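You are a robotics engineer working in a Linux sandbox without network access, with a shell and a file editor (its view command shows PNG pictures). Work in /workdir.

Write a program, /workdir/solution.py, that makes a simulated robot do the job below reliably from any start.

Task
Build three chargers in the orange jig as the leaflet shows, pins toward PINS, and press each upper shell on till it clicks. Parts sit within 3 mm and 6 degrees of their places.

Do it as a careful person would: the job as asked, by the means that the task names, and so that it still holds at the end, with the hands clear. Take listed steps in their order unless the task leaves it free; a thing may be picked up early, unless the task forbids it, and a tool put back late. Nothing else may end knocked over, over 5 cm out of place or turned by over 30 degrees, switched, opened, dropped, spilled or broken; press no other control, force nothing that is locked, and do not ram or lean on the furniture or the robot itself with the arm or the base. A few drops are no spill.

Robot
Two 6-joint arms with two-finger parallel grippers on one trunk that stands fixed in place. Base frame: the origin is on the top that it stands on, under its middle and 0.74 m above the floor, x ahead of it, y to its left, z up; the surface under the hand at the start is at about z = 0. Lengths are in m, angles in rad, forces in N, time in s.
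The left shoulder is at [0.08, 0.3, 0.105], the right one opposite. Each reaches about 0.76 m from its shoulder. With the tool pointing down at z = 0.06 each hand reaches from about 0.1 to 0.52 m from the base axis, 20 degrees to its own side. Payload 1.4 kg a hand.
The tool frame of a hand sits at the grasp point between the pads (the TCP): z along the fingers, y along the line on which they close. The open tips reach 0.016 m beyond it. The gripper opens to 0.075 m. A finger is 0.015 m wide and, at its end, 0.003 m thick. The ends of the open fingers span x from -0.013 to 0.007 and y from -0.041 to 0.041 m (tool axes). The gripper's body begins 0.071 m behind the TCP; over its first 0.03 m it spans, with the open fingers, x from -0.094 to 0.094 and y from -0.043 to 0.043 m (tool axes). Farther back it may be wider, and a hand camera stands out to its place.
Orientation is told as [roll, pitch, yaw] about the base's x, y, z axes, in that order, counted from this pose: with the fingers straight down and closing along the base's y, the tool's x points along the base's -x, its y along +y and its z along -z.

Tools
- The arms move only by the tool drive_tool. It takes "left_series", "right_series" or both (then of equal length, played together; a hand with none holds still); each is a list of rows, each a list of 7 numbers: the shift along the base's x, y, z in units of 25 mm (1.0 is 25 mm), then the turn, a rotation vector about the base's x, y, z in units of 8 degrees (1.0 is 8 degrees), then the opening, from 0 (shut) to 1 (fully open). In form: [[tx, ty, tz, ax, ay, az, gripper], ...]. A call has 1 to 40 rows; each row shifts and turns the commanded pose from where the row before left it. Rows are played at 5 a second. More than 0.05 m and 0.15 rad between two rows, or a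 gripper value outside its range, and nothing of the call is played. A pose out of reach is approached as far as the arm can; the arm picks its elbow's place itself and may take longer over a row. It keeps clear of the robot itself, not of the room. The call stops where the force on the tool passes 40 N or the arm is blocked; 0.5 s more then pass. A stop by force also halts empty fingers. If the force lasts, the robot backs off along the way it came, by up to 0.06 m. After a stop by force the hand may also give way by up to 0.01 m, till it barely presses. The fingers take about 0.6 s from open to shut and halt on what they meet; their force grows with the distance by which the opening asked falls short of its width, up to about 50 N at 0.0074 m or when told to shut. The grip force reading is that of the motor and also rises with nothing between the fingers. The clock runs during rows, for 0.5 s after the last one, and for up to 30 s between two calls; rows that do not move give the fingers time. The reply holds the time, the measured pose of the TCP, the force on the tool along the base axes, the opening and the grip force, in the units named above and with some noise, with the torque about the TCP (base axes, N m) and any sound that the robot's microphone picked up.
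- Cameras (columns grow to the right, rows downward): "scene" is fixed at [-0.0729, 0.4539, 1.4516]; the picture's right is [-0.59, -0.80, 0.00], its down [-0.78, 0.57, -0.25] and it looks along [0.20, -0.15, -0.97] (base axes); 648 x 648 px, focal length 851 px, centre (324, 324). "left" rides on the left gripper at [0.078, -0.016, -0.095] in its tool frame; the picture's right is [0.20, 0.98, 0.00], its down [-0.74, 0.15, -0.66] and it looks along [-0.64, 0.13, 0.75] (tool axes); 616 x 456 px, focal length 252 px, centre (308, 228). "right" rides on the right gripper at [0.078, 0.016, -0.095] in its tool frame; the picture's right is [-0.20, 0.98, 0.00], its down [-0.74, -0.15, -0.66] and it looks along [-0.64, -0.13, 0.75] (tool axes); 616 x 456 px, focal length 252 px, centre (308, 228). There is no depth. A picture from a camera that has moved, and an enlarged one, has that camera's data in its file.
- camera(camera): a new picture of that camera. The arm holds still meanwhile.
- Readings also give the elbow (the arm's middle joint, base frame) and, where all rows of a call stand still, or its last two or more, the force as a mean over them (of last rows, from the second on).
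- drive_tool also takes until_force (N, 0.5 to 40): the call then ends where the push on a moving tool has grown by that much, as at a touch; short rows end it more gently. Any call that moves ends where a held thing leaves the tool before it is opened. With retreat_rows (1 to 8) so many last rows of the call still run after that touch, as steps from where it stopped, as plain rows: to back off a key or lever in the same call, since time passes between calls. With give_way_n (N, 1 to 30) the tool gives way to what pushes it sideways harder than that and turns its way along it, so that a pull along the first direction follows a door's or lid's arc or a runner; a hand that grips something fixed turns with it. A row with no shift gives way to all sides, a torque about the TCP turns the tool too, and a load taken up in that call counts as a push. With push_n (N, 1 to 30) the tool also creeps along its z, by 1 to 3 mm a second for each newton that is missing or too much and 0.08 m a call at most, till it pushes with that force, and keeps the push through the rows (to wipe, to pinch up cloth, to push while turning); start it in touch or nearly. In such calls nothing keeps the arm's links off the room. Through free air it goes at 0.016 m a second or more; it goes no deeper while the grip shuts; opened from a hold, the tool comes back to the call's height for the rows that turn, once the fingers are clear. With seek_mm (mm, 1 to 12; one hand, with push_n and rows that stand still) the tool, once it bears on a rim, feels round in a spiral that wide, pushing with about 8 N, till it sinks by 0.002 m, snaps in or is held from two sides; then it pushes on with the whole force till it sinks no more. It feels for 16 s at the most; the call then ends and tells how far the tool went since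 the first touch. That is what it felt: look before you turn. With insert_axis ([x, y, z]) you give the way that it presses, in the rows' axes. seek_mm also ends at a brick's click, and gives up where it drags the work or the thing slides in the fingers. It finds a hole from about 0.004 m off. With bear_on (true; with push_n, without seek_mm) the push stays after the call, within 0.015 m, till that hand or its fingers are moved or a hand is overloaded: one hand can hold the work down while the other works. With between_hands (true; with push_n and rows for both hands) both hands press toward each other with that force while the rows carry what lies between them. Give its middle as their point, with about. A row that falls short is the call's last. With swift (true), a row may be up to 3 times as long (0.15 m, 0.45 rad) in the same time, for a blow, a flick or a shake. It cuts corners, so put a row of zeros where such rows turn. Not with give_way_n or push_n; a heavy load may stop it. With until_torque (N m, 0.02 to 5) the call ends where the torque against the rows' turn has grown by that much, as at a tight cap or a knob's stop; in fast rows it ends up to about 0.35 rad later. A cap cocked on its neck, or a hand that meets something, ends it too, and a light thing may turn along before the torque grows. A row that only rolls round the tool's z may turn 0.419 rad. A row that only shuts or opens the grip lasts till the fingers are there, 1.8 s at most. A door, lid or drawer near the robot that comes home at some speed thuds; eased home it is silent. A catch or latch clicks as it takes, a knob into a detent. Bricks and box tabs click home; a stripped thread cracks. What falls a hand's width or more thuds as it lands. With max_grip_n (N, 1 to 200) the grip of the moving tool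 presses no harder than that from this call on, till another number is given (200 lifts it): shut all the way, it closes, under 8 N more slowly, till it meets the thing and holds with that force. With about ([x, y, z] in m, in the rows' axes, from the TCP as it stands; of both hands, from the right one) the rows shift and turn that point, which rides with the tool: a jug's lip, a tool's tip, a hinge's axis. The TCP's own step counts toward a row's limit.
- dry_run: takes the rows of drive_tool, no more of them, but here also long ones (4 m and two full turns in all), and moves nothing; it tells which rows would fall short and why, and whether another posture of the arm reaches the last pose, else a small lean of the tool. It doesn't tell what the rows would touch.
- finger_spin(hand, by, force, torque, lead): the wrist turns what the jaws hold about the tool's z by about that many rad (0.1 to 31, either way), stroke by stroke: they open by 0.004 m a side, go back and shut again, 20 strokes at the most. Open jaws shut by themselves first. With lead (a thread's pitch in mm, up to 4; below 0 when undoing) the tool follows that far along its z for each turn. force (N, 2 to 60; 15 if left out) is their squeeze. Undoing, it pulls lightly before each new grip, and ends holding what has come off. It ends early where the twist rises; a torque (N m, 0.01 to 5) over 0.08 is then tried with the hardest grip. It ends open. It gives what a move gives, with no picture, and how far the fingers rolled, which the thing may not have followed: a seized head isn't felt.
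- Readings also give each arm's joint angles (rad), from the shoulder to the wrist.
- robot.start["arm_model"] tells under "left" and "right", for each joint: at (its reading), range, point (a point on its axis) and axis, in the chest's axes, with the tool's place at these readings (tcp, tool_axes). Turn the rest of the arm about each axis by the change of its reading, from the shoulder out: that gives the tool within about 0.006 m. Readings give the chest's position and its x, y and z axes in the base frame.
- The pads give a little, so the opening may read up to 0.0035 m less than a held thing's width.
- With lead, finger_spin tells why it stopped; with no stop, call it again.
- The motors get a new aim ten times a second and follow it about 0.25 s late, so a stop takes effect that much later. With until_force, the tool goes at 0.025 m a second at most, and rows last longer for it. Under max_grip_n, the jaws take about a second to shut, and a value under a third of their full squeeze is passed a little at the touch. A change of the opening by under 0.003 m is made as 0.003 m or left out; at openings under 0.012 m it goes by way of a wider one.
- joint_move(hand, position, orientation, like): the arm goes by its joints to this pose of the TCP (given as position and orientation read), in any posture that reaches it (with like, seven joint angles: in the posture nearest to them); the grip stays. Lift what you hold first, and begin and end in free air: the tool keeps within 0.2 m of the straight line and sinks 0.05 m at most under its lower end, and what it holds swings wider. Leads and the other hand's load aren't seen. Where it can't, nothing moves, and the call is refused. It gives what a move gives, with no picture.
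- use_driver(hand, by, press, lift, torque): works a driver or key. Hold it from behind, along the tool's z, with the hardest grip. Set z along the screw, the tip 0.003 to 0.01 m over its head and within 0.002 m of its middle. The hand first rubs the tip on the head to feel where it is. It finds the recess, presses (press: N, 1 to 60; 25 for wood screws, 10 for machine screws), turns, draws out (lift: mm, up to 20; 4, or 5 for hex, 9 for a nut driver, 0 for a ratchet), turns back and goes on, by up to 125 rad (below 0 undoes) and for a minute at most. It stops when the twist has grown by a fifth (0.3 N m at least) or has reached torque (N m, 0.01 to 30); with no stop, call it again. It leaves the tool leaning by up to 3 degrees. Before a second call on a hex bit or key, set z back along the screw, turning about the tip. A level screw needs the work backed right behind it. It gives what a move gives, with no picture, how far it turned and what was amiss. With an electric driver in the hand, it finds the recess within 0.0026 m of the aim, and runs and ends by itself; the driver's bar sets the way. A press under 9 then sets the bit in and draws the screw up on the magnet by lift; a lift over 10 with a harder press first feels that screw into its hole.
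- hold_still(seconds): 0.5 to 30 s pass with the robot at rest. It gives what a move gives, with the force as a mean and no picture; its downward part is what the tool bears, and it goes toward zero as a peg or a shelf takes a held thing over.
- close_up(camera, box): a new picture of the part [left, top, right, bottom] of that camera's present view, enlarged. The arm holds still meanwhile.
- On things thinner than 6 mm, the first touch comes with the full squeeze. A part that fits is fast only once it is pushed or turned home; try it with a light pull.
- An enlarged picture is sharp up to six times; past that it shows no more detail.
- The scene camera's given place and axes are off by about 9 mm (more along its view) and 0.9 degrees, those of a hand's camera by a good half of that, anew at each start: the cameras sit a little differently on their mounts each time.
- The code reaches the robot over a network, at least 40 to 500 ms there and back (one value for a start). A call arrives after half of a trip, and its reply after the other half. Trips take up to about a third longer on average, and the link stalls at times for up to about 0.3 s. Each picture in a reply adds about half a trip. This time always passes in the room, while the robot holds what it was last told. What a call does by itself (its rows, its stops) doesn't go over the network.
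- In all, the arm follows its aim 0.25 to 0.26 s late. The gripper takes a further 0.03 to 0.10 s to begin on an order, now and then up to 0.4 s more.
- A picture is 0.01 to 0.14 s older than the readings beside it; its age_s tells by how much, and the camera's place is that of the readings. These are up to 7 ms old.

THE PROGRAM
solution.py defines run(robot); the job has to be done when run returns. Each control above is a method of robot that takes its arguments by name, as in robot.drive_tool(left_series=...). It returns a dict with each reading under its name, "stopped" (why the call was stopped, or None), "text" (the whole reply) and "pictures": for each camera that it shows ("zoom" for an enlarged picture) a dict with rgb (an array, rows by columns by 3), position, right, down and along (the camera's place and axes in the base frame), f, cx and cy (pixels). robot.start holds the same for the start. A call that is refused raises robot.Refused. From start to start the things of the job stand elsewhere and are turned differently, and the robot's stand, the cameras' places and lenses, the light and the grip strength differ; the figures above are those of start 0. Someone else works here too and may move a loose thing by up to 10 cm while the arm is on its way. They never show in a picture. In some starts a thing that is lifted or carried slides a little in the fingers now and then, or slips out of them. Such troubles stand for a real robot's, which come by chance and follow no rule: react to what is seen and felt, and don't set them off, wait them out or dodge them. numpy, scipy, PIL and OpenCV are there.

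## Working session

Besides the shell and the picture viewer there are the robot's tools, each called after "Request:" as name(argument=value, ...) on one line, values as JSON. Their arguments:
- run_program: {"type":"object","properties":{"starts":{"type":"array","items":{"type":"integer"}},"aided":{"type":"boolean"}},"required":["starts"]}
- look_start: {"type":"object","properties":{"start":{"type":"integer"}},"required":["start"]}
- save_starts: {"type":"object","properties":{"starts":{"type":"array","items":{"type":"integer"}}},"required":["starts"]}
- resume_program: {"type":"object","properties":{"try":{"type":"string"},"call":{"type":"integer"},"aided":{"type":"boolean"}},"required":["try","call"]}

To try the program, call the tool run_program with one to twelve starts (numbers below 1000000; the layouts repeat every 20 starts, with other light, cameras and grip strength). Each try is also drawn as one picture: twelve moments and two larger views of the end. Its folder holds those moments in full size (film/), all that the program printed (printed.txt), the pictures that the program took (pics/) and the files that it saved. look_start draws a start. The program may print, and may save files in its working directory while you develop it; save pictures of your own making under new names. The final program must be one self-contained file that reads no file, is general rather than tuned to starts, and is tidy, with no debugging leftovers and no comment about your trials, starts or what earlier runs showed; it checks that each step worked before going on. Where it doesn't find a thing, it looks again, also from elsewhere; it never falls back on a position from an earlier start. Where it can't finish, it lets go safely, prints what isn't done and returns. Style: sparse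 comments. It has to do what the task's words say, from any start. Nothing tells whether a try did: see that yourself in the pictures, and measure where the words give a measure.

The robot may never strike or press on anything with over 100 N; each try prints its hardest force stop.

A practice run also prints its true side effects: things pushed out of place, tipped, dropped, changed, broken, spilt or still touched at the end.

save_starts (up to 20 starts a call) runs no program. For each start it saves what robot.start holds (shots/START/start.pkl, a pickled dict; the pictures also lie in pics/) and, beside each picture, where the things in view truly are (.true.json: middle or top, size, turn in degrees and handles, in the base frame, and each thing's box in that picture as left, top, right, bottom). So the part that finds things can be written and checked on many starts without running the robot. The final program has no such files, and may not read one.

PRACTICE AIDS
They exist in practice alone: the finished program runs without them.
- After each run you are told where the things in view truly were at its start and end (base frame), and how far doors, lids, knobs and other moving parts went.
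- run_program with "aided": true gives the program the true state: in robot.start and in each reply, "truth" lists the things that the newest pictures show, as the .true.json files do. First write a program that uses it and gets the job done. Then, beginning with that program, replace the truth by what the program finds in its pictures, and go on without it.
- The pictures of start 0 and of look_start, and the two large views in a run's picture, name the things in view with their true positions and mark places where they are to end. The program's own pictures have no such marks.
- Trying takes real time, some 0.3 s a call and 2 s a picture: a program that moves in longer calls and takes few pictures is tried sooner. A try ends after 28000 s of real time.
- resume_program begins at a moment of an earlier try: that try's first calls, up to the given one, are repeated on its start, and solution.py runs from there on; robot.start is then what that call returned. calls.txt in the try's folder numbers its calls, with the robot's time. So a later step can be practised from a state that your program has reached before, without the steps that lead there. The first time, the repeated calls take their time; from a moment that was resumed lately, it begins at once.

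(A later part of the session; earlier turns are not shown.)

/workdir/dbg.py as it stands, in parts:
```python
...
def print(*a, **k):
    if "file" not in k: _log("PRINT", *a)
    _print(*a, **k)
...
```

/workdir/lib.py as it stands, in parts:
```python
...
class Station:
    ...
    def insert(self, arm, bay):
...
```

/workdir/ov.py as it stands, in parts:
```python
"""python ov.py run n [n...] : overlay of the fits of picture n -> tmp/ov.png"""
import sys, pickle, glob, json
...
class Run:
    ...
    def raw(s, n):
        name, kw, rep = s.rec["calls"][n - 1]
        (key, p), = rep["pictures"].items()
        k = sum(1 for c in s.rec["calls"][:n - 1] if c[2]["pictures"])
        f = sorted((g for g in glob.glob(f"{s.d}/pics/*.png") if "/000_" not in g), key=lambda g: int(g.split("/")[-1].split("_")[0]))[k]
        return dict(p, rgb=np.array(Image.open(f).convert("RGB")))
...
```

View /workdir/runs/019_start32/film.png

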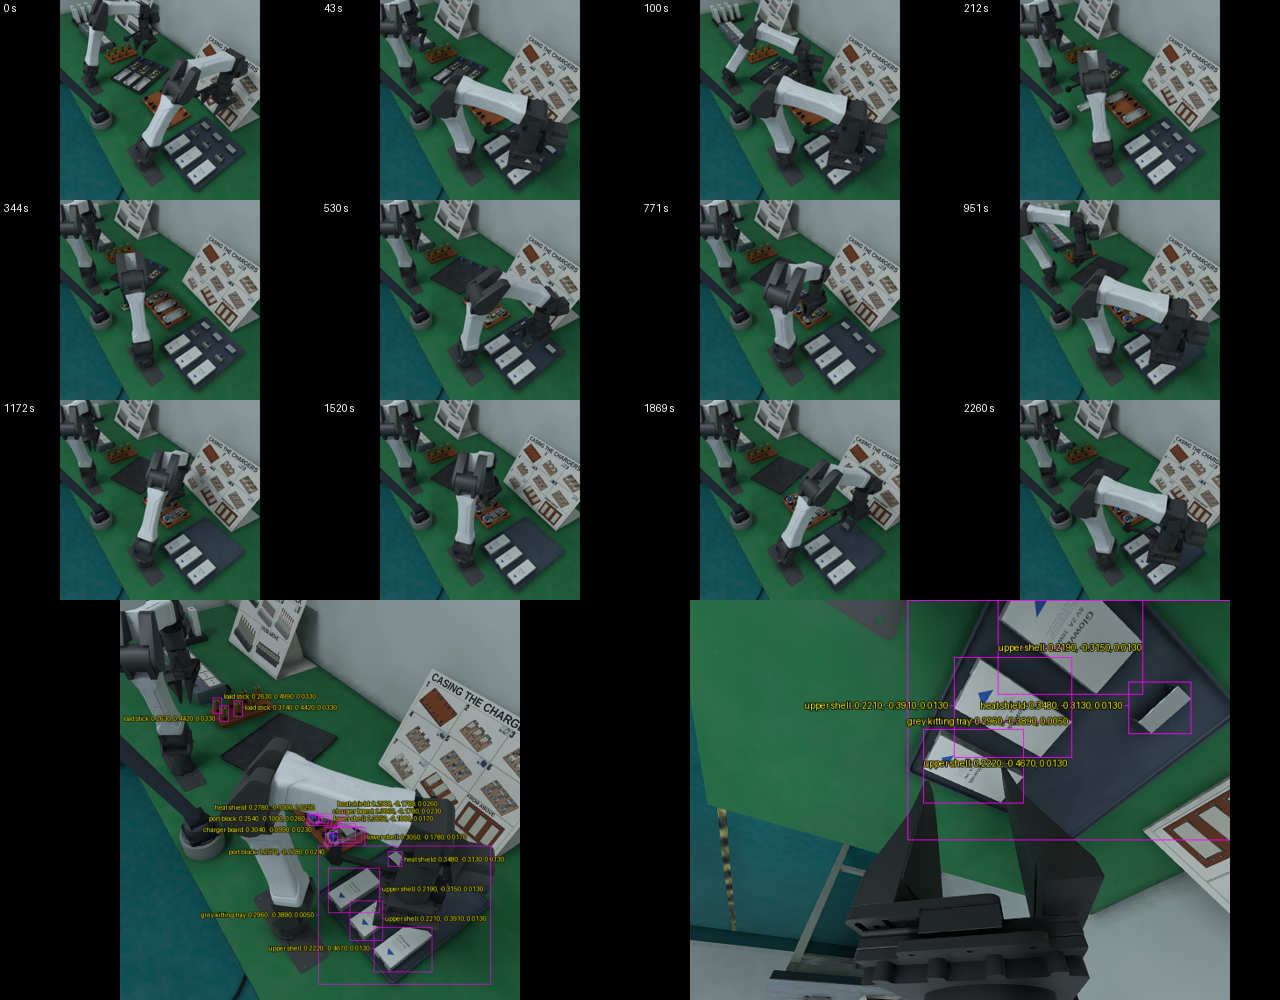

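```bash
cd /workdir && python - <<'EOF'
from ov import *
for d,a in (("014_start32",40),("015_start29",40),("022_start21",91),("024_start25",367)):
    r=Run(d)
    print(d,[(i,c[0]) for i,c in enumerate(r.rec["calls"],1) if a<i<a+32 and c[2]["pictures"]])
    n,kw,rep=r.rec["calls"][a-1]; print(rep["left_position"], len(kw["left_series"]), np.round(np.array(kw["left_series"])[:,:3]*25).tolist())
    print(rep["text"].split("\n")[-3:], [l for l in r.rec["calls"][a][2]["text"].split("\n") if "heard" in l])
EOF
sed -n '/^ 367 /,/^ 400 /p' runs/024_start25/log.txt | grep -v unlike | cut -c1-170 | head -50
```

```text
014_start32 [(43, 'camera'), (44, 'close_up'), (46, 'camera'), (47, 'close_up'), (49, 'camera'), (50, 'close_up'), (53, 'camera'), (54, 'close_up'), (55, 'close_up'), (56, 'close_up'), (58, 'camera'), (59, 'close_up'), (60, 'close_up'), (61, 'close_up'), (64, 'camera'), (66, 'camera'), (67, 'close_up'), (68, 'close_up'), (70, 'camera')]
[0.3213, 0.0467, 0.0818] 28 [[-0.0, 0.0, 5.0], [0.0, -0.0, 10.0], [0.0, -0.0, 14.0], [0.0, -0.0, 14.0], [0.0, -0.0, 10.0], [0.0, -0.0, 5.0], [4.0, -4.0, 0.0], [5.0, -5.0, 0.0], [6.0, -7.0, 0.0], [7.0, -9.0, 0.0], [9.0, -12.0, 0.0], [10.0, -16.0, 0.0], [10.0, -19.0, 0.0], [9.0, -23.0, 0.0], [7.0, -25.0, 0.0], [5.0, -27.0, 0.0], [3.0, -27.0, 0.0], [0.0, -25.0, 0.0], [-1.0, -22.0, 0.0], [-2.0, -19.0, 0.0], [-3.0, -15.0, 0.0], [-3.0, -12.0, 0.0], [-2.0, -9.0, 0.0], [-2.0, -8.0, 0.0], [-0.0, 0.0, -5.0], [-0.0, 0.0, -10.0], [-2.0, 1.0, -10.0], [0.0, 0.0, 0.0]]
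['chest position: [0.0, -0.0, 0.1048]', 'chest axes: [[1.0, 0.0, 0.0], [0.0, 1.0, 0.0], [0.0, 0.0, 1.0]]', 'stopped in row 20 (left hand): the held thing left the tool; the commanded pose is now the measured one'] []
015_start29 [(43, 'camera'), (44, 'close_up'), (45, 'close_up'), (46, 'close_up'), (47, 'close_up'), (50, 'close_up'), (53, 'close_up'), (55, 'close_up'), (57, 'close_up'), (60, 'close_up'), (63, 'close_up'), (66, 'close_up'), (69, 'close_up'), (71, 'close_up')]
[0.2457, 0.2987, 0.0687] 29 [[-0.0, 0.0, 5.0], [-0.0, 0.0, 10.0], [-0.0, 0.0, 14.0], [-0.0, 0.0, 14.0], [-0.0, 0.0, 10.0], [-0.0, 0.0, 5.0], [3.0, -3.0, -0.0], [4.0, -4.0, -0.0], [5.0, -5.0, -0.0], [6.0, -7.0, -0.0], [7.0, -9.0, -0.0], [8.0, -12.0, -0.0], [8.0, -15.0, -0.0], [8.0, -18.0, -0.0], [7.0, -20.0, -0.0], [6.0, -22.0, -0.0], [4.0, -22.0, -0.0], [2.0, -22.0, -0.0], [0.0, -20.0, -0.0], [-1.0, -18.0, -0.0], [-2.0, -15.0, -0.0], [-2.0, -12.0, -0.0], [-2.0, -10.0, -0.0], [-2.0, -8.0, -0.0], [-2.0, -7.0, -0.0], [0.0, -0.0, -5.0], [0.0, -0.0, -10.0], [-2.0, -1.0, -9.0], [0.0, 0.0, 0.0]]
['chest position: [-0.0001, -0.0001, 0.105]', 'chest axes: [[1.0, 0.0, 0.0], [0.0, 1.0, 0.0], [0.0, 0.0, 1.0]]', 'stopped in row 5 (left hand): the held thing left the tool; the commanded pose is now the measured one'] []
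022_start21 [(94, 'camera'), (95, 'close_up'), (96, 'close_up'), (97, 'close_up'), (100, 'close_up'), (104, 'close_up'), (106, 'close_up'), (109, 'close_up'), (117, 'close_up'), (120, 'close_up'), (122, 'camera')]
[0.2726, 0.4802, 0.0766] 31 [[0.0, -0.0, 5.0], [-0.0, -0.0, 10.0], [-0.0, -0.0, 14.0], [-0.0, -0.0, 14.0], [-0.0, -0.0, 10.0], [-0.0, -0.0, 5.0], [4.0, -5.0, -0.0], [5.0, -6.0, -0.0], [5.0, -7.0, -0.0], [6.0, -9.0, -0.0], [7.0, -12.0, -0.0], [8.0, -14.0, -0.0], [8.0, -17.0, -0.0], [8.0, -20.0, -0.0], [7.0, -23.0, -0.0], [5.0, -24.0, -0.0], [3.0, -25.0, -0.0], [1.0, -25.0, -0.0], [-2.0, -23.0, -0.0], [-3.0, -21.0, -0.0], [-4.0, -19.0, -0.0], [-5.0, -16.0, -0.0], [-4.0, -13.0, -0.0], [-4.0, -10.0, -0.0], [-4.0, -8.0, -0.0], [-3.0, -7.0, -0.0], [-3.0, -6.0, -0.0], [0.0, -0.0, -5.0], [0.0, -0.0, -10.0], [-1.0, 1.0, -8.0], [0.0, 0.0, 0.0]]
['chest position: [0.0, 0.0001, 0.105]', 'chest axes: [[1.0, 0.0, 0.0], [0.0, 1.0, 0.0], [0.0, 0.0, 1.0]]', 'stopped in row 7 (left hand): the held thing left the tool; the commanded pose is now the measured one'] []
024_start25 [(372, 'camera'), (374, 'camera'), (376, 'camera'), (377, 'close_up'), (378, 'close_up'), (381, 'camera'), (384, 'camera'), (385, 'close_up'), (388, 'camera'), (391, 'camera'), (394, 'camera'), (397, 'camera')]
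[0.2512, -0.0557, 0.0617] 30 [[-1.0, 0.0, 6.0], [-0.0, 0.0, 12.0], [-0.0, 0.0, 16.0], [-0.0, 0.0, 12.0], [-0.0, 0.0, 6.0], [-1.0, -7.0, 0.0], [-1.0, -7.0, 0.0], [-1.0, -9.0, 0.0], [-2.0, -11.0, 0.0], [-3.0, -13.0, 0.0], [-4.0, -16.0, 0.0], [-5.0, -19.0, 0.0], [-7.0, -21.0, 0.0], [-9.0, -22.0, 0.0], [-11.0, -23.0, 0.0], [-13.0, -23.0, 0.0], [-15.0, -22.0, 0.0], [-16.0, -21.0, 0.0], [-16.0, -19.0, 0.0], [-16.0, -16.0, 0.0], [-15.0, -13.0, 0.0], [-13.0, -11.0, 0.0], [-11.0, -9.0, 0.0], [-9.0, -7.0, 0.0], [-8.0, -5.0, 0.0], [-7.0, -4.0, 0.0], [-6.0, -4.0, 0.0], [0.0, -0.0, -9.0], [-2.0, 0.0, -14.0], [0.0, 0.0, 0.0]]
['chest position: [-0.0001, 0.0001, 0.1052]', 'chest axes: [[1.0, 0.0, 0.0], [0.0, 1.0, 0.0], [0.0, 0.0, 1.0]]', 'stopped in row 29 (left hand): the held thing left the tool; the commanded pose is now the measured one'] []
 367    891   TEXT ['stopped in row 29 (left hand): the held thing left the tool; the commanded pose is now the measured one'] stopped in row 29 (left hand): the held thi
 367    891 PRINT the left arm stopped in row 29 (left hand): the held thing left the tool; the commanded pose is now the measured one; trying again
 367    891 RECOVER left
 368    892    l open 8.0 -> 8.0 0.2
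 368    892 STOCK port block 
 370    901    l move45 111111 at [178.1 440.9 135.5] miss 0.2 1.4 -0.5 1 -2 -3 | dq [-2.  3. -1. -4. -1. -5.] sag [-3. -5.  3. -1. -2.  2.] F [3.0, 3.1, 0.7] w 8.0
 371    906    r move19 111111 at [ 233.3 -128.3  132.6] miss -0.0 1.3 2.4 2 -1 -7 | dq [  1.   2. -12.   8.  -1.   8.] sag [-0.  6. -7.  4. -4.  2.] F [-1.6, -3.2, -1.2]
 372    909 SPOT [('upp', 226, -421, 4), ('upp', 220, -345, 4), ('upp', 231, -497, 4), ('hea', 391, -332, 4), ('hea', 396, -408, 4), ('por', 452, 138, 4)]
 373    911    r move0 111111 at [ 231.9 -132.3  133.7] miss -0.5 2.0 1.3 -1 0 -2 | dq [  6.   5. -11.   6.   0.   8.] sag [  2.   8. -11.   6.  -4.   5.] F [2.3, 3.5, 1.
 374    913 SPOT [('upp', 226, -421, 4), ('upp', 220, -345, 4), ('upp', 231, -497, 4), ('hea', 391, -332, 4), ('hea', 396, -408, 4), ('por', 452, 138, 4)]
 375    916    r move6 111111 at [ 372.4 -111.2  134.1] miss -2.5 -2.3 -0.1 -10 20 2 | dq [-2.  9. -9. 22. -3. -4.] sag [  1.  11. -14.  11.  -5.   3.] F [-1.4, -0.8, -1.
 376    918     best #376 heat shield 0.66/21 at [ 595.4  -198.88    3.78] d -9.6 -16.2 -0.2 1 -2 1387
 376    918     best #376 heat shield 0.94/13 at [552.77 -83.49   8.15] d -9.7 -8.1 4.2 26 -18 -1692
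 376    919     best #376 heat shield 0.86/7 at [271.07   0.06   4.28] d 9.6 -6.1 0.3 2 -0 1381
 377    922     best #377 heat shield 0.94/18 at [546.69 -84.99  14.22] d 2.2 -5.7 6.2 41 21 29
 377    922     fit #377 heat shield 0.94/18 at [546.62 -84.89  14.33] d 2.1 -5.8 6.3 -52 72 -3110
 378    923     best #378 heat shield 0.76/29 at [ 599.9  -201.61   -0.35] d -1.9 -4.9 -4.1 37 -2 2993
 378    923     fit #378 heat shield 0.76/29 at [ 600.91 -201.24   -0.82] d -1.3 -5.8 -4.6 -2 36 -149
 378    923 SPOT [('upp', 226, -421, 4), ('upp', 220, -345, 4), ('upp', 231, -497, 4), ('hea', 391, -332, 4), ('hea', 396, -408, 4), ('por', 452, 138, 4)]
 379    929    r move25 111111 at [ 179.7 -441.8  136.7] miss -1.3 -0.2 -1.7 1 -4 3 | dq [ -7.  -5.  10.  -7.  -3. -11.] sag [ -2.  10. -11.   9.  -6.  -0.] F [-0.8, 1.8,
 380    932    l move16 111111 at [227.6 152.  135.8] miss 1.3 -0.4 -0.8 7 0 -7 | dq [ 3.  8. -3. -1.  5. -4.] sag [-2. -2.  2. -1. -0.  0.] F [2.6, -0.4, 1.5] w 8.0
 381    934 SPOT [('upp', 226, -421, 4), ('upp', 220, -345, 4), ('upp', 231, -497, 4), ('hea', 391, -332, 4), ('hea', 396, -408, 4), ('por', 452, 138, 4)]
 382    939    l move17 111111 at [178.  443.4 134.5] miss 0.3 -1.2 0.5 -3 -3 1 | dq [ 1. -3.  0.  3. -4.  1.] sag [-2. -3.  2. -0. -1.  1.] F [-1.2, -1.4, -1.3] w 8.0
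 383    942    r move8 111111 at [ 246.5 -288.7  135.9] miss -1.9 -1.0 -1.0 -2 -6 3 | dq [  1. -13.  14.  -6.   3.  -2.] sag [-1.  5. -6.  7. -5. -1.] F [-2.9, -1.9, -1.8
 384    945     best #384 heat shield 1.00/24 at [ 404.07 -481.41    8.04] d -13.0 10.2 4.0 -8 -11 91
 385    947     best #385 heat shield 1.00/34 at [ 403.42 -480.7     8.53] d -0.6 0.8 0.5 5 2 -1
 385    947     fit #385 heat shield 1.00/34 at [ 402.92 -480.25    8.95] d -1.0 1.3 0.9 -6 11 -3141
 385    947 SPOT [('upp', 226, -421, 4), ('upp', 220, -345, 4), ('upp', 231, -497, 4), ('hea', 391, -332, 4), ('hea', 396, -408, 4), ('por', 452, 138, 4), ('hea', 403, -4
 386    950    r move8 111111 at [ 178.5 -442.   135.7] miss -0.1 0.1 -0.7 6 -9 -6 | dq [-10.  -3.   5.  -4. -10.  -5.] sag [-5.  4. -4.  5. -9. -3.] F [2.4, -1.1, 2.1] w
 387    955    l move22 111111 at [359.7 141.5 136.3] miss 1.3 -1.4 -1.3 3 -5 -3 | dq [ 5.  4. -0. -7.  5.  1.] sag [-0. -2.  2. -3.  0.  1.] F [-2.3, 2.1, -0.2] w 8.0
 388    956 SPOT [('upp', 226, -421, 4), ('upp', 220, -345, 4), ('upp', 231, -497, 4), ('hea', 391, -332, 4), ('hea', 396, -408, 4), ('por', 452, 138, 4), ('hea', 403, -4
 389    962    l move21 111111 at [177.8 443.3 135.8] miss 0.5 -1.1 -0.8 -7 -6 -3 | dq [-2.  0.  3. -0. -9. -4.] sag [-1. -1.  3. -3. -3. -0.] F [2.0, 2.2, 1.1] w 8.0
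 390    965    r move13 111111 at [ 354.6 -290.9  134.1] miss -0.5 0.8 0.8 -3 -5 -7 | dq [ 3. -6.  4. -2.  3. 10.] sag [-4.  2. -3.  4. -7.  1.] F [2.1, 0.9, 0.5] w 39.2
 391    967 SPOT [('upp', 226, -421, 4), ('upp', 220, -345, 4), ('upp', 231, -497, 4), ('hea', 391, -332, 4), ('hea', 396, -408, 4), ('por', 452, 138, 4), ('hea', 403, -4
 392    971    r move13 111111 at [ 178.7 -442.3  135.3] miss -0.3 0.3 -0.3 5 -4 1 | dq [-5. -1.  2. -0. -6. -6.] sag [-5.  1. -2.  4. -9. -1.] F [0.8, -0.8, 0.1] w 39.2
 393    975    l move13 111111 at [229.  229.6 134.8] miss 2.0 0.1 0.2 6 0 -1 | dq [ 2.  9. -6. -1.  5.  1.] sag [ 0.  2.  1. -3. -1.  0.] F [-0.2, 0.7, -0.5] w 8.0
 394    977 SPOT [('upp', 226, -421, 4), ('upp', 220, -345, 4), ('upp', 231, -497, 4), ('hea', 391, -332, 4), ('hea', 396, -408, 4), ('por', 452, 138, 4), ('hea', 403, -4
 395    980    l move13 111111 at [178.8 443.3 134.3] miss -0.5 -1.1 0.7 1 -5 -1 | dq [-2. -8.  4.  1. -4. -3.] sag [-1. -1.  2. -3. -2. -1.] F [-1.2, -5.2, -3.5] w 8.0
 396    982    r move4 111111 at [ 232.7 -369.4  135.1] miss -1.7 -0.9 -0.1 -4 0 2 | dq [-3. -6.  5.  1.  4. -5.] sag [-6. -1. -1.  5. -8. -3.] F [0.7, -0.3, 0.8] w 39.2
 397    984 SPOT [('upp', 226, -421, 4), ('upp', 220, -345, 4), ('upp', 231, -497, 4), ('hea', 391, -332, 4), ('hea', 396, -408, 4), ('por', 452, 138, 4), ('hea', 403, -4
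 398    986    r move4 111111 at [ 177.8 -441.9  136.4] miss 0.5 -0.1 -1.4 4 -2 5 | dq [-0.  3.  4. -6. -4. -6.] sag [-6.  0.  1.  3. -9. -5.] F [4.6, -1.1, 3.0] w 39.2
 399    992    l move16 111111 at [354.9 225.1 135.8] miss 0.9 1.4 -0.8 4 2 -5 | dq [-2.  4. -2. -0.  4. -7.] sag [-1.  1.  2. -3. -1. -4.] F [-2.7, 1.7, -2.6] w 8.0
 400    994 SPOT [('upp', 226, -421, 4), ('upp', 220, -345, 4), ('upp', 231, -497, 4), ('hea', 391, -332, 4), ('hea', 396, -408, 4), ('por', 452, 138, 4), ('hea', 403, -4
```

```bash
cd /workdir && cat > tmp/multi.py <<'EOF'
import sys; sys.path.insert(0,'.')
from ov import *
outs=[]
for a in sys.argv[1:]:
    d,n=a.split(":"); r=Run(d); img=r.raw(int(n))["rgb"]; img=cv2.resize(img,(616,456)); cv2.putText(img,a,(5,18),0,0.6,(255,255,0),2); outs.append(img)
outs+=[outs[0]*0]*(len(outs)%2)
Image.fromarray(np.vstack([np.hstack(outs[i:i+2]) for i in range(0,len(outs),2)])).save("tmp/ov.png")
EOF
python tmp/multi.py 014_start32:43 015_start29:43 022_start21:94 024_start25:374
```

```text
(no output)
```

View /workdir/tmp/ov.png

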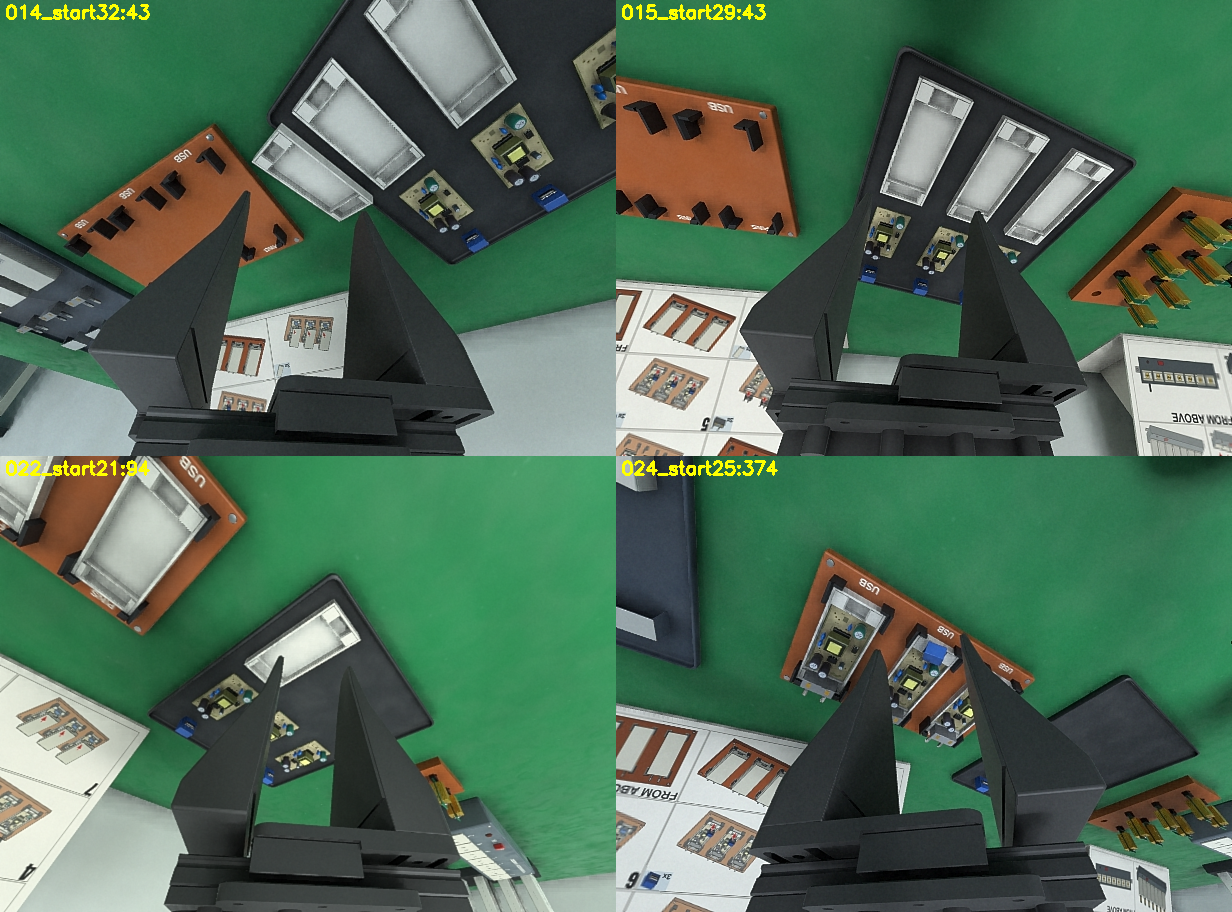

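```bash
cd /workdir && grep -n "INSERT\|PRINT\|bay 1" runs/024_start25/log.txt | sed -n '/port block/,$p' | head -0; awk '$1>=400' runs/024_start25/log.txt | grep "INSERT\|PRINT\|  bay " | head -20
```

```text
 422   1047 INSERT left 1
 424   1057   bay 1 port block off 5.6 3.0 19.2 5 -75 -1 grip 2.8 -0.7 -4.2 4 79 0
 431   1071 PRINT something is in the port block's way; trying again
 454   1142 PRINT the port block isn't where it was; trying again
 500   1245 INSERT left 1
 502   1255   bay 1 port block off -1.4 2.4 23.8 7 14 -8 grip 1.0 0.7 0.6 15 -16 -4
 509   1270 PRINT something is in the port block's way; trying again
 556   1397 INSERT left 1
 558   1408   bay 1 port block off -2.1 2.6 23.9 12 11 -1 grip 1.4 0.6 -1.1 6 -16 6
 565   1426 PRINT something is in the port block's way; trying again
 595   1506 INSERT left 1
 597   1517   bay 1 port block off -0.1 -0.3 24.7 11 36 11 grip -2.3 1.8 -0.3 11 -45 7
 604   1536 PRINT something is in the port block's way; trying again
 612   1559 PRINT the port block isn't where it was; trying again
 656   1676 INSERT left 1
 658   1688   bay 1 port block off -0.7 2.5 23.8 5 14 2 grip 0.6 0.6 -0.3 10 -14 1
 665   1705 PRINT something is in the port block's way; trying again
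 711   1827 PRINT the fingers didn't get down beside the port block; trying again
 712   1828 PRINT not every port block is in its place
 716   1842 PRINT charger 1: not done, it lacks its heat shield, upper shell, click
```

```bash
cd /workdir && python tmp/multi.py 024_start25:424 024_start25:502 024_start25:658 024_start25:372
```

```text
(no output)
```

View /workdir/tmp/ov.png

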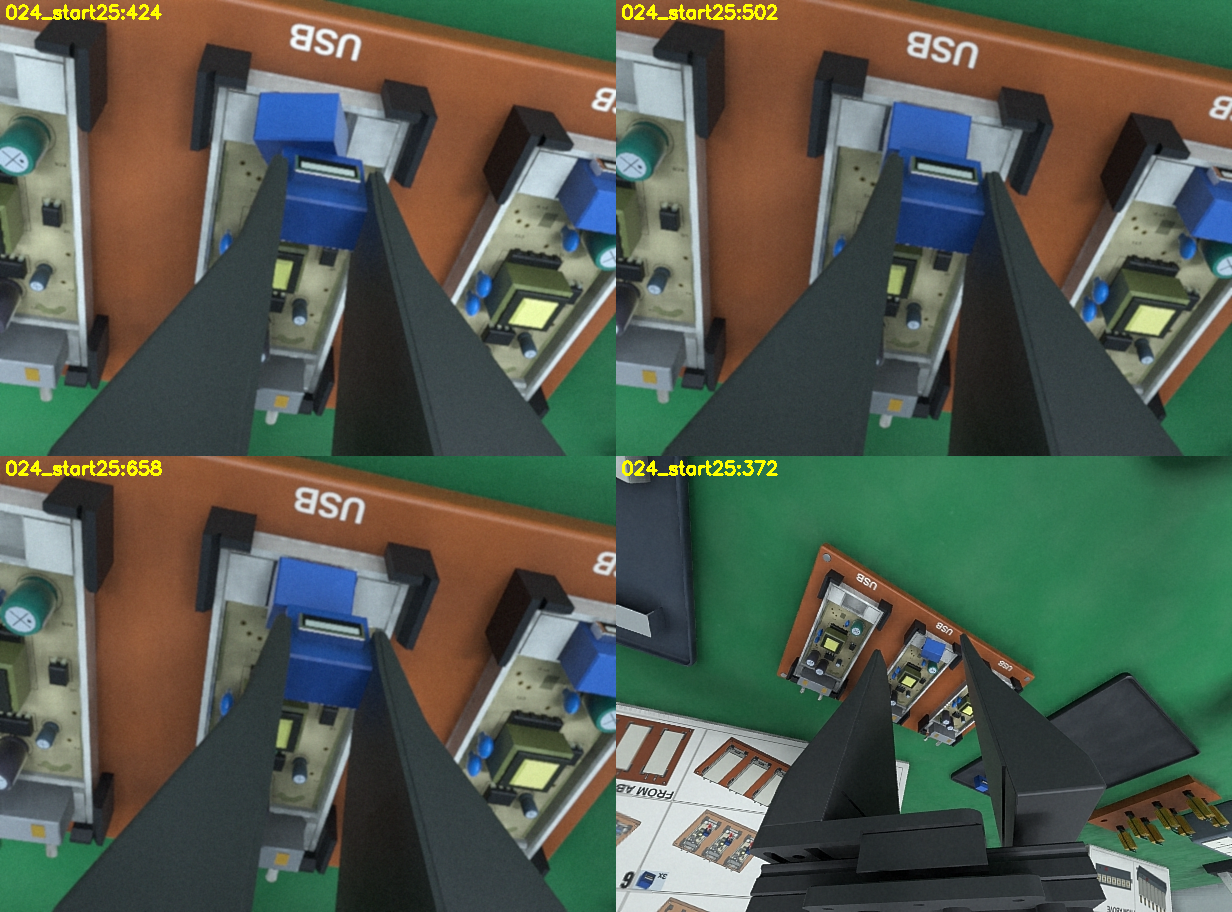

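```bash
cd /workdir && for s in 23 32; do grep -n "HOOD\|PRINT\|PRESSED\|INSERT" runs/024_start$s/log.txt | sed -n '/HOOD/,$p' | cut -c1-100 | tr '\n' ';' ; echo; done; n=$(grep -n "won't go over" runs/024_start23/log.txt | head -1 | cut -d: -f1); sed -n "$((n-42)),${n}p" runs/024_start23/log.txt | grep -v "jig\|best" | cut -c1-150
```

```text
1324: 622   1455 HOOD left 1;1395: 672   1573 PRESSED True [305.48 249.05  70.03];1408: 678   1592 INSERT left 0;1414: 680   1612 HOOD left 0;1493: 736   1763 PRINT the upper shell won't go over the blocks; trying again;1514: 747   1804 INSERT left 0;1520: 749   1821 HOOD left 0;1616: 820   2006 PRINT the upper shell won't go over the blocks; trying again;1639: 835   2057 INSERT left 0;1645: 837   2075 HOOD left 0;1712: 885   2184 PRESSED True [302.49 325.83  70.27];1755: 915   2265 INSERT left 2;1761: 917   2276 HOOD left 2;1841: 975   2396 PRESSED True [303.1  169.58  68.88];1848: 979   2405 PRINT charger 1: done;1849: 979   2405 PRINT charger 2: done;1850: 979   2405 PRINT charger 3: done;
1142: 571   1319 HOOD right 2;1204: 615   1433 PRESSED True [ 317.26 -185.06   87.87];1221: 625   1456 INSERT right 1;1226: 627   1475 HOOD right 1;1313: 687   1621 PRINT the upper shell won't go over the blocks; trying again;1336: 701   1667 INSERT right 1;1342: 703   1682 HOOD right 1;1429: 763   1817 PRINT the upper shell won't go over the blocks; trying again;1452: 776   1861 INSERT right 1;1457: 778   1878 HOOD right 1;1563: 856   2079 PRESSED True [ 316.11 -107.45   85.  ];1617: 895   2186 INSERT left 0;1622: 897   2195 HOOD left 0;1709: 958   2338 PRESSED True [316.85 -27.26  79.96];1716: 962   2350 PRINT charger 1: done;1717: 962   2350 PRINT charger 2: done;1718: 962   2350 PRINT charger 3: done;
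 708   1691     fit #708 upper shell 0.88/198 at [303.98 324.92  33.42] d 0.0 -0.1 0.0 -5 0 -0
 708   1691   bay 0 upper shell off -0.5 -0.8 10.7 15 -12 -2 grip 0.2 -0.0 0.4 -10 0 4
 709   1697    l move7 111111 OFF -2.6 -1.3 16.6 96 -51 -3 miss 0.3 -0.8 0.7 -6 -4 3 F [3.3, 1.2, 0.4]
 710   1699    l move0 110001 OFF -2.2 -2.6 18.5 96 -60 2 miss -0.1 0.4 -1.1 -0 6 -2 F [2.7, -0.2, 0.9]
 711   1701    l move0 010001 OFF -2.5 -2.7 17.4 94 -56 -6 miss 0.1 0.3 0.1 2 -0 3 F [1.5, 1.4, 1.6]
 712   1703    l move0 100001 OFF -2.6 -1.9 17.3 92 -56 2 miss 0.0 -0.4 0.1 2 -0 -3 F [0.5, -0.6, -0.8]
 713   1705     fit #713 upper shell 0.86/199 at [301.71 324.24  40.02] d 0.0 -0.1 0.0 -4 -0 -0
 713   1705   bay 0 upper shell off -2.8 -1.5 17.3 94 -56 2 grip 0.2 -0.0 0.4 -10 0 4
 714   1708    l move0 100000 OFF -2.5 -2.5 17.3 93 -59 -1 miss -0.1 0.2 -0.0 0 3 -0 F [1.4, 1.0, 0.4]
 715   1710     fit #715 upper shell 0.85/199 at [301.72 324.16  40.03] d 0.0 -0.0 0.0 -4 -0 -0
 715   1710   bay 0 upper shell off -2.8 -1.6 17.3 95 -58 2 grip 0.2 -0.0 0.4 -10 0 4
 716   1712    l move0 110100 OFF -1.5 -2.1 11.4 94 -45 -0 miss -0.8 -0.1 1.0 1 1 -1 F [-1.4, 0.1, 0.7]
 717   1714    l move0 110101 OFF 0.1 -0.1 11.6 93 -52 -2 miss 0.7 1.1 0.7 1 -5 2 F [2.2, -1.0, -0.2]
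 718   1716    l move0 110001 OFF 0.6 0.3 13.0 94 -59 -2 miss -0.2 0.6 -0.1 -1 1 1 F [2.5, -0.8, -0.9]
 719   1718    l move0 100000 OFF 0.5 0.4 12.9 95 -59 2 miss 0.0 0.6 0.1 -1 0 -1 F [0.7, 0.5, -0.4]
 720   1721    l move0 100111 OFF 1.2 -0.6 12.2 45 -62 3 miss -0.2 1.6 -0.0 4 -0 -2 F [0.8, -1.4, -0.4]
 721   1724    l move0 110011 OFF -0.3 -0.2 11.4 21 -56 -4 miss 0.8 1.1 -1.3 2 2 3 F [-3.1, -1.1, 1.0]
 722   1728    l move0 111111 OFF 0.3 0.0 10.7 -2 -6 -4 miss 0.8 1.0 -2.9 1 5 5 F [-3.7, -0.6, 1.8]
 723   1730     fit #723 upper shell 0.91/192 at [305.35 324.76  33.71] d 0.0 -0.1 0.0 -5 -0 -1
 723   1730   bay 0 upper shell off 0.9 -0.9 11.0 -2 -8 -8 grip 0.2 -0.0 0.4 -10 0 4
 724   1737    l move8 111111 OFF -2.8 -2.1 16.5 87 -49 -4 miss 0.5 -0.1 0.8 3 -6 4 F [3.6, 0.3, 0.1]
 725   1738    l move0 010001 OFF -2.8 -2.2 17.2 88 -52 1 miss 0.2 -0.0 0.4 -1 -3 -2 F [2.1, -0.1, -0.5]
 726   1740     fit #726 upper shell 0.84/205 at [301.31 324.23  39.67] d -0.0 -0.1 0.1 -4 0 -1
 726   1740   bay 0 upper shell off -3.1 -1.4 16.9 87 -51 6 grip 0.2 -0.0 0.4 -10 0 4
 727   1743    l move0 110001 OFF -2.6 -2.9 17.7 86 -54 -1 miss -0.2 0.6 0.2 1 -1 1 F [0.8, 0.7, -0.1]
 728   1745    l move0 000010 OFF -2.7 -1.6 17.5 88 -55 -0 miss 0.1 -0.6 0.3 2 1 -1 F [-0.3, 0.3, 0.5]
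 729   1747    l move0 100000 OFF -2.6 -2.5 17.6 88 -55 -0 miss -0.0 0.3 -0.1 0 -0 -2 F [0.4, 1.0, -0.3]
 730   1748     fit #730 upper shell 0.88/198 at [301.94 323.44  40.27] d 0.0 -0.1 0.0 -4 -0 -1
 730   1748   bay 0 upper shell off -2.6 -2.3 17.5 88 -55 -1 grip 0.2 -0.0 0.4 -10 0 4
 731   1751    l move0 010100 OFF -3.5 -2.0 12.9 87 -37 -0 miss 1.2 -0.3 -0.5 1 -3 -1 F [-2.8, -0.8, -0.4]
 732   1753    l move0 100101 OFF 0.3 1.3 12.7 88 -51 -2 miss 0.5 -0.3 -0.3 -1 -3 2 F [-1.2, -0.5, 0.3]
 733   1755    l move0 100111 OFF 1.8 0.7 12.0 46 -60 1 miss -0.7 0.3 0.1 4 5 -0 F [0.9, -1.2, 0.1]
 734   1758    l move0 110011 OFF 0.8 0.4 11.4 20 -53 5 miss 0.2 0.6 -1.8 1 2 -4 F [-1.1, -1.0, 2.0]
 735   1761    l move0 010101 OFF 0.7 0.7 11.2 22 -48 -1 miss 0.2 0.2 -3.7 -2 7 -2 F [-2.9, -1.9, 2.8]
 736   1763     fit #736 upper shell 0.88/192 at [305.27 325.27  34.15] d 0.0 -0.1 0.1 -4 -0 -1
 736   1763   bay 0 upper shell off 0.8 -0.4 11.4 21 -48 -4 grip 0.2 -0.0 0.4 -10 0 4
 736   1763 PRINT the upper shell won't go over the blocks; trying again
```

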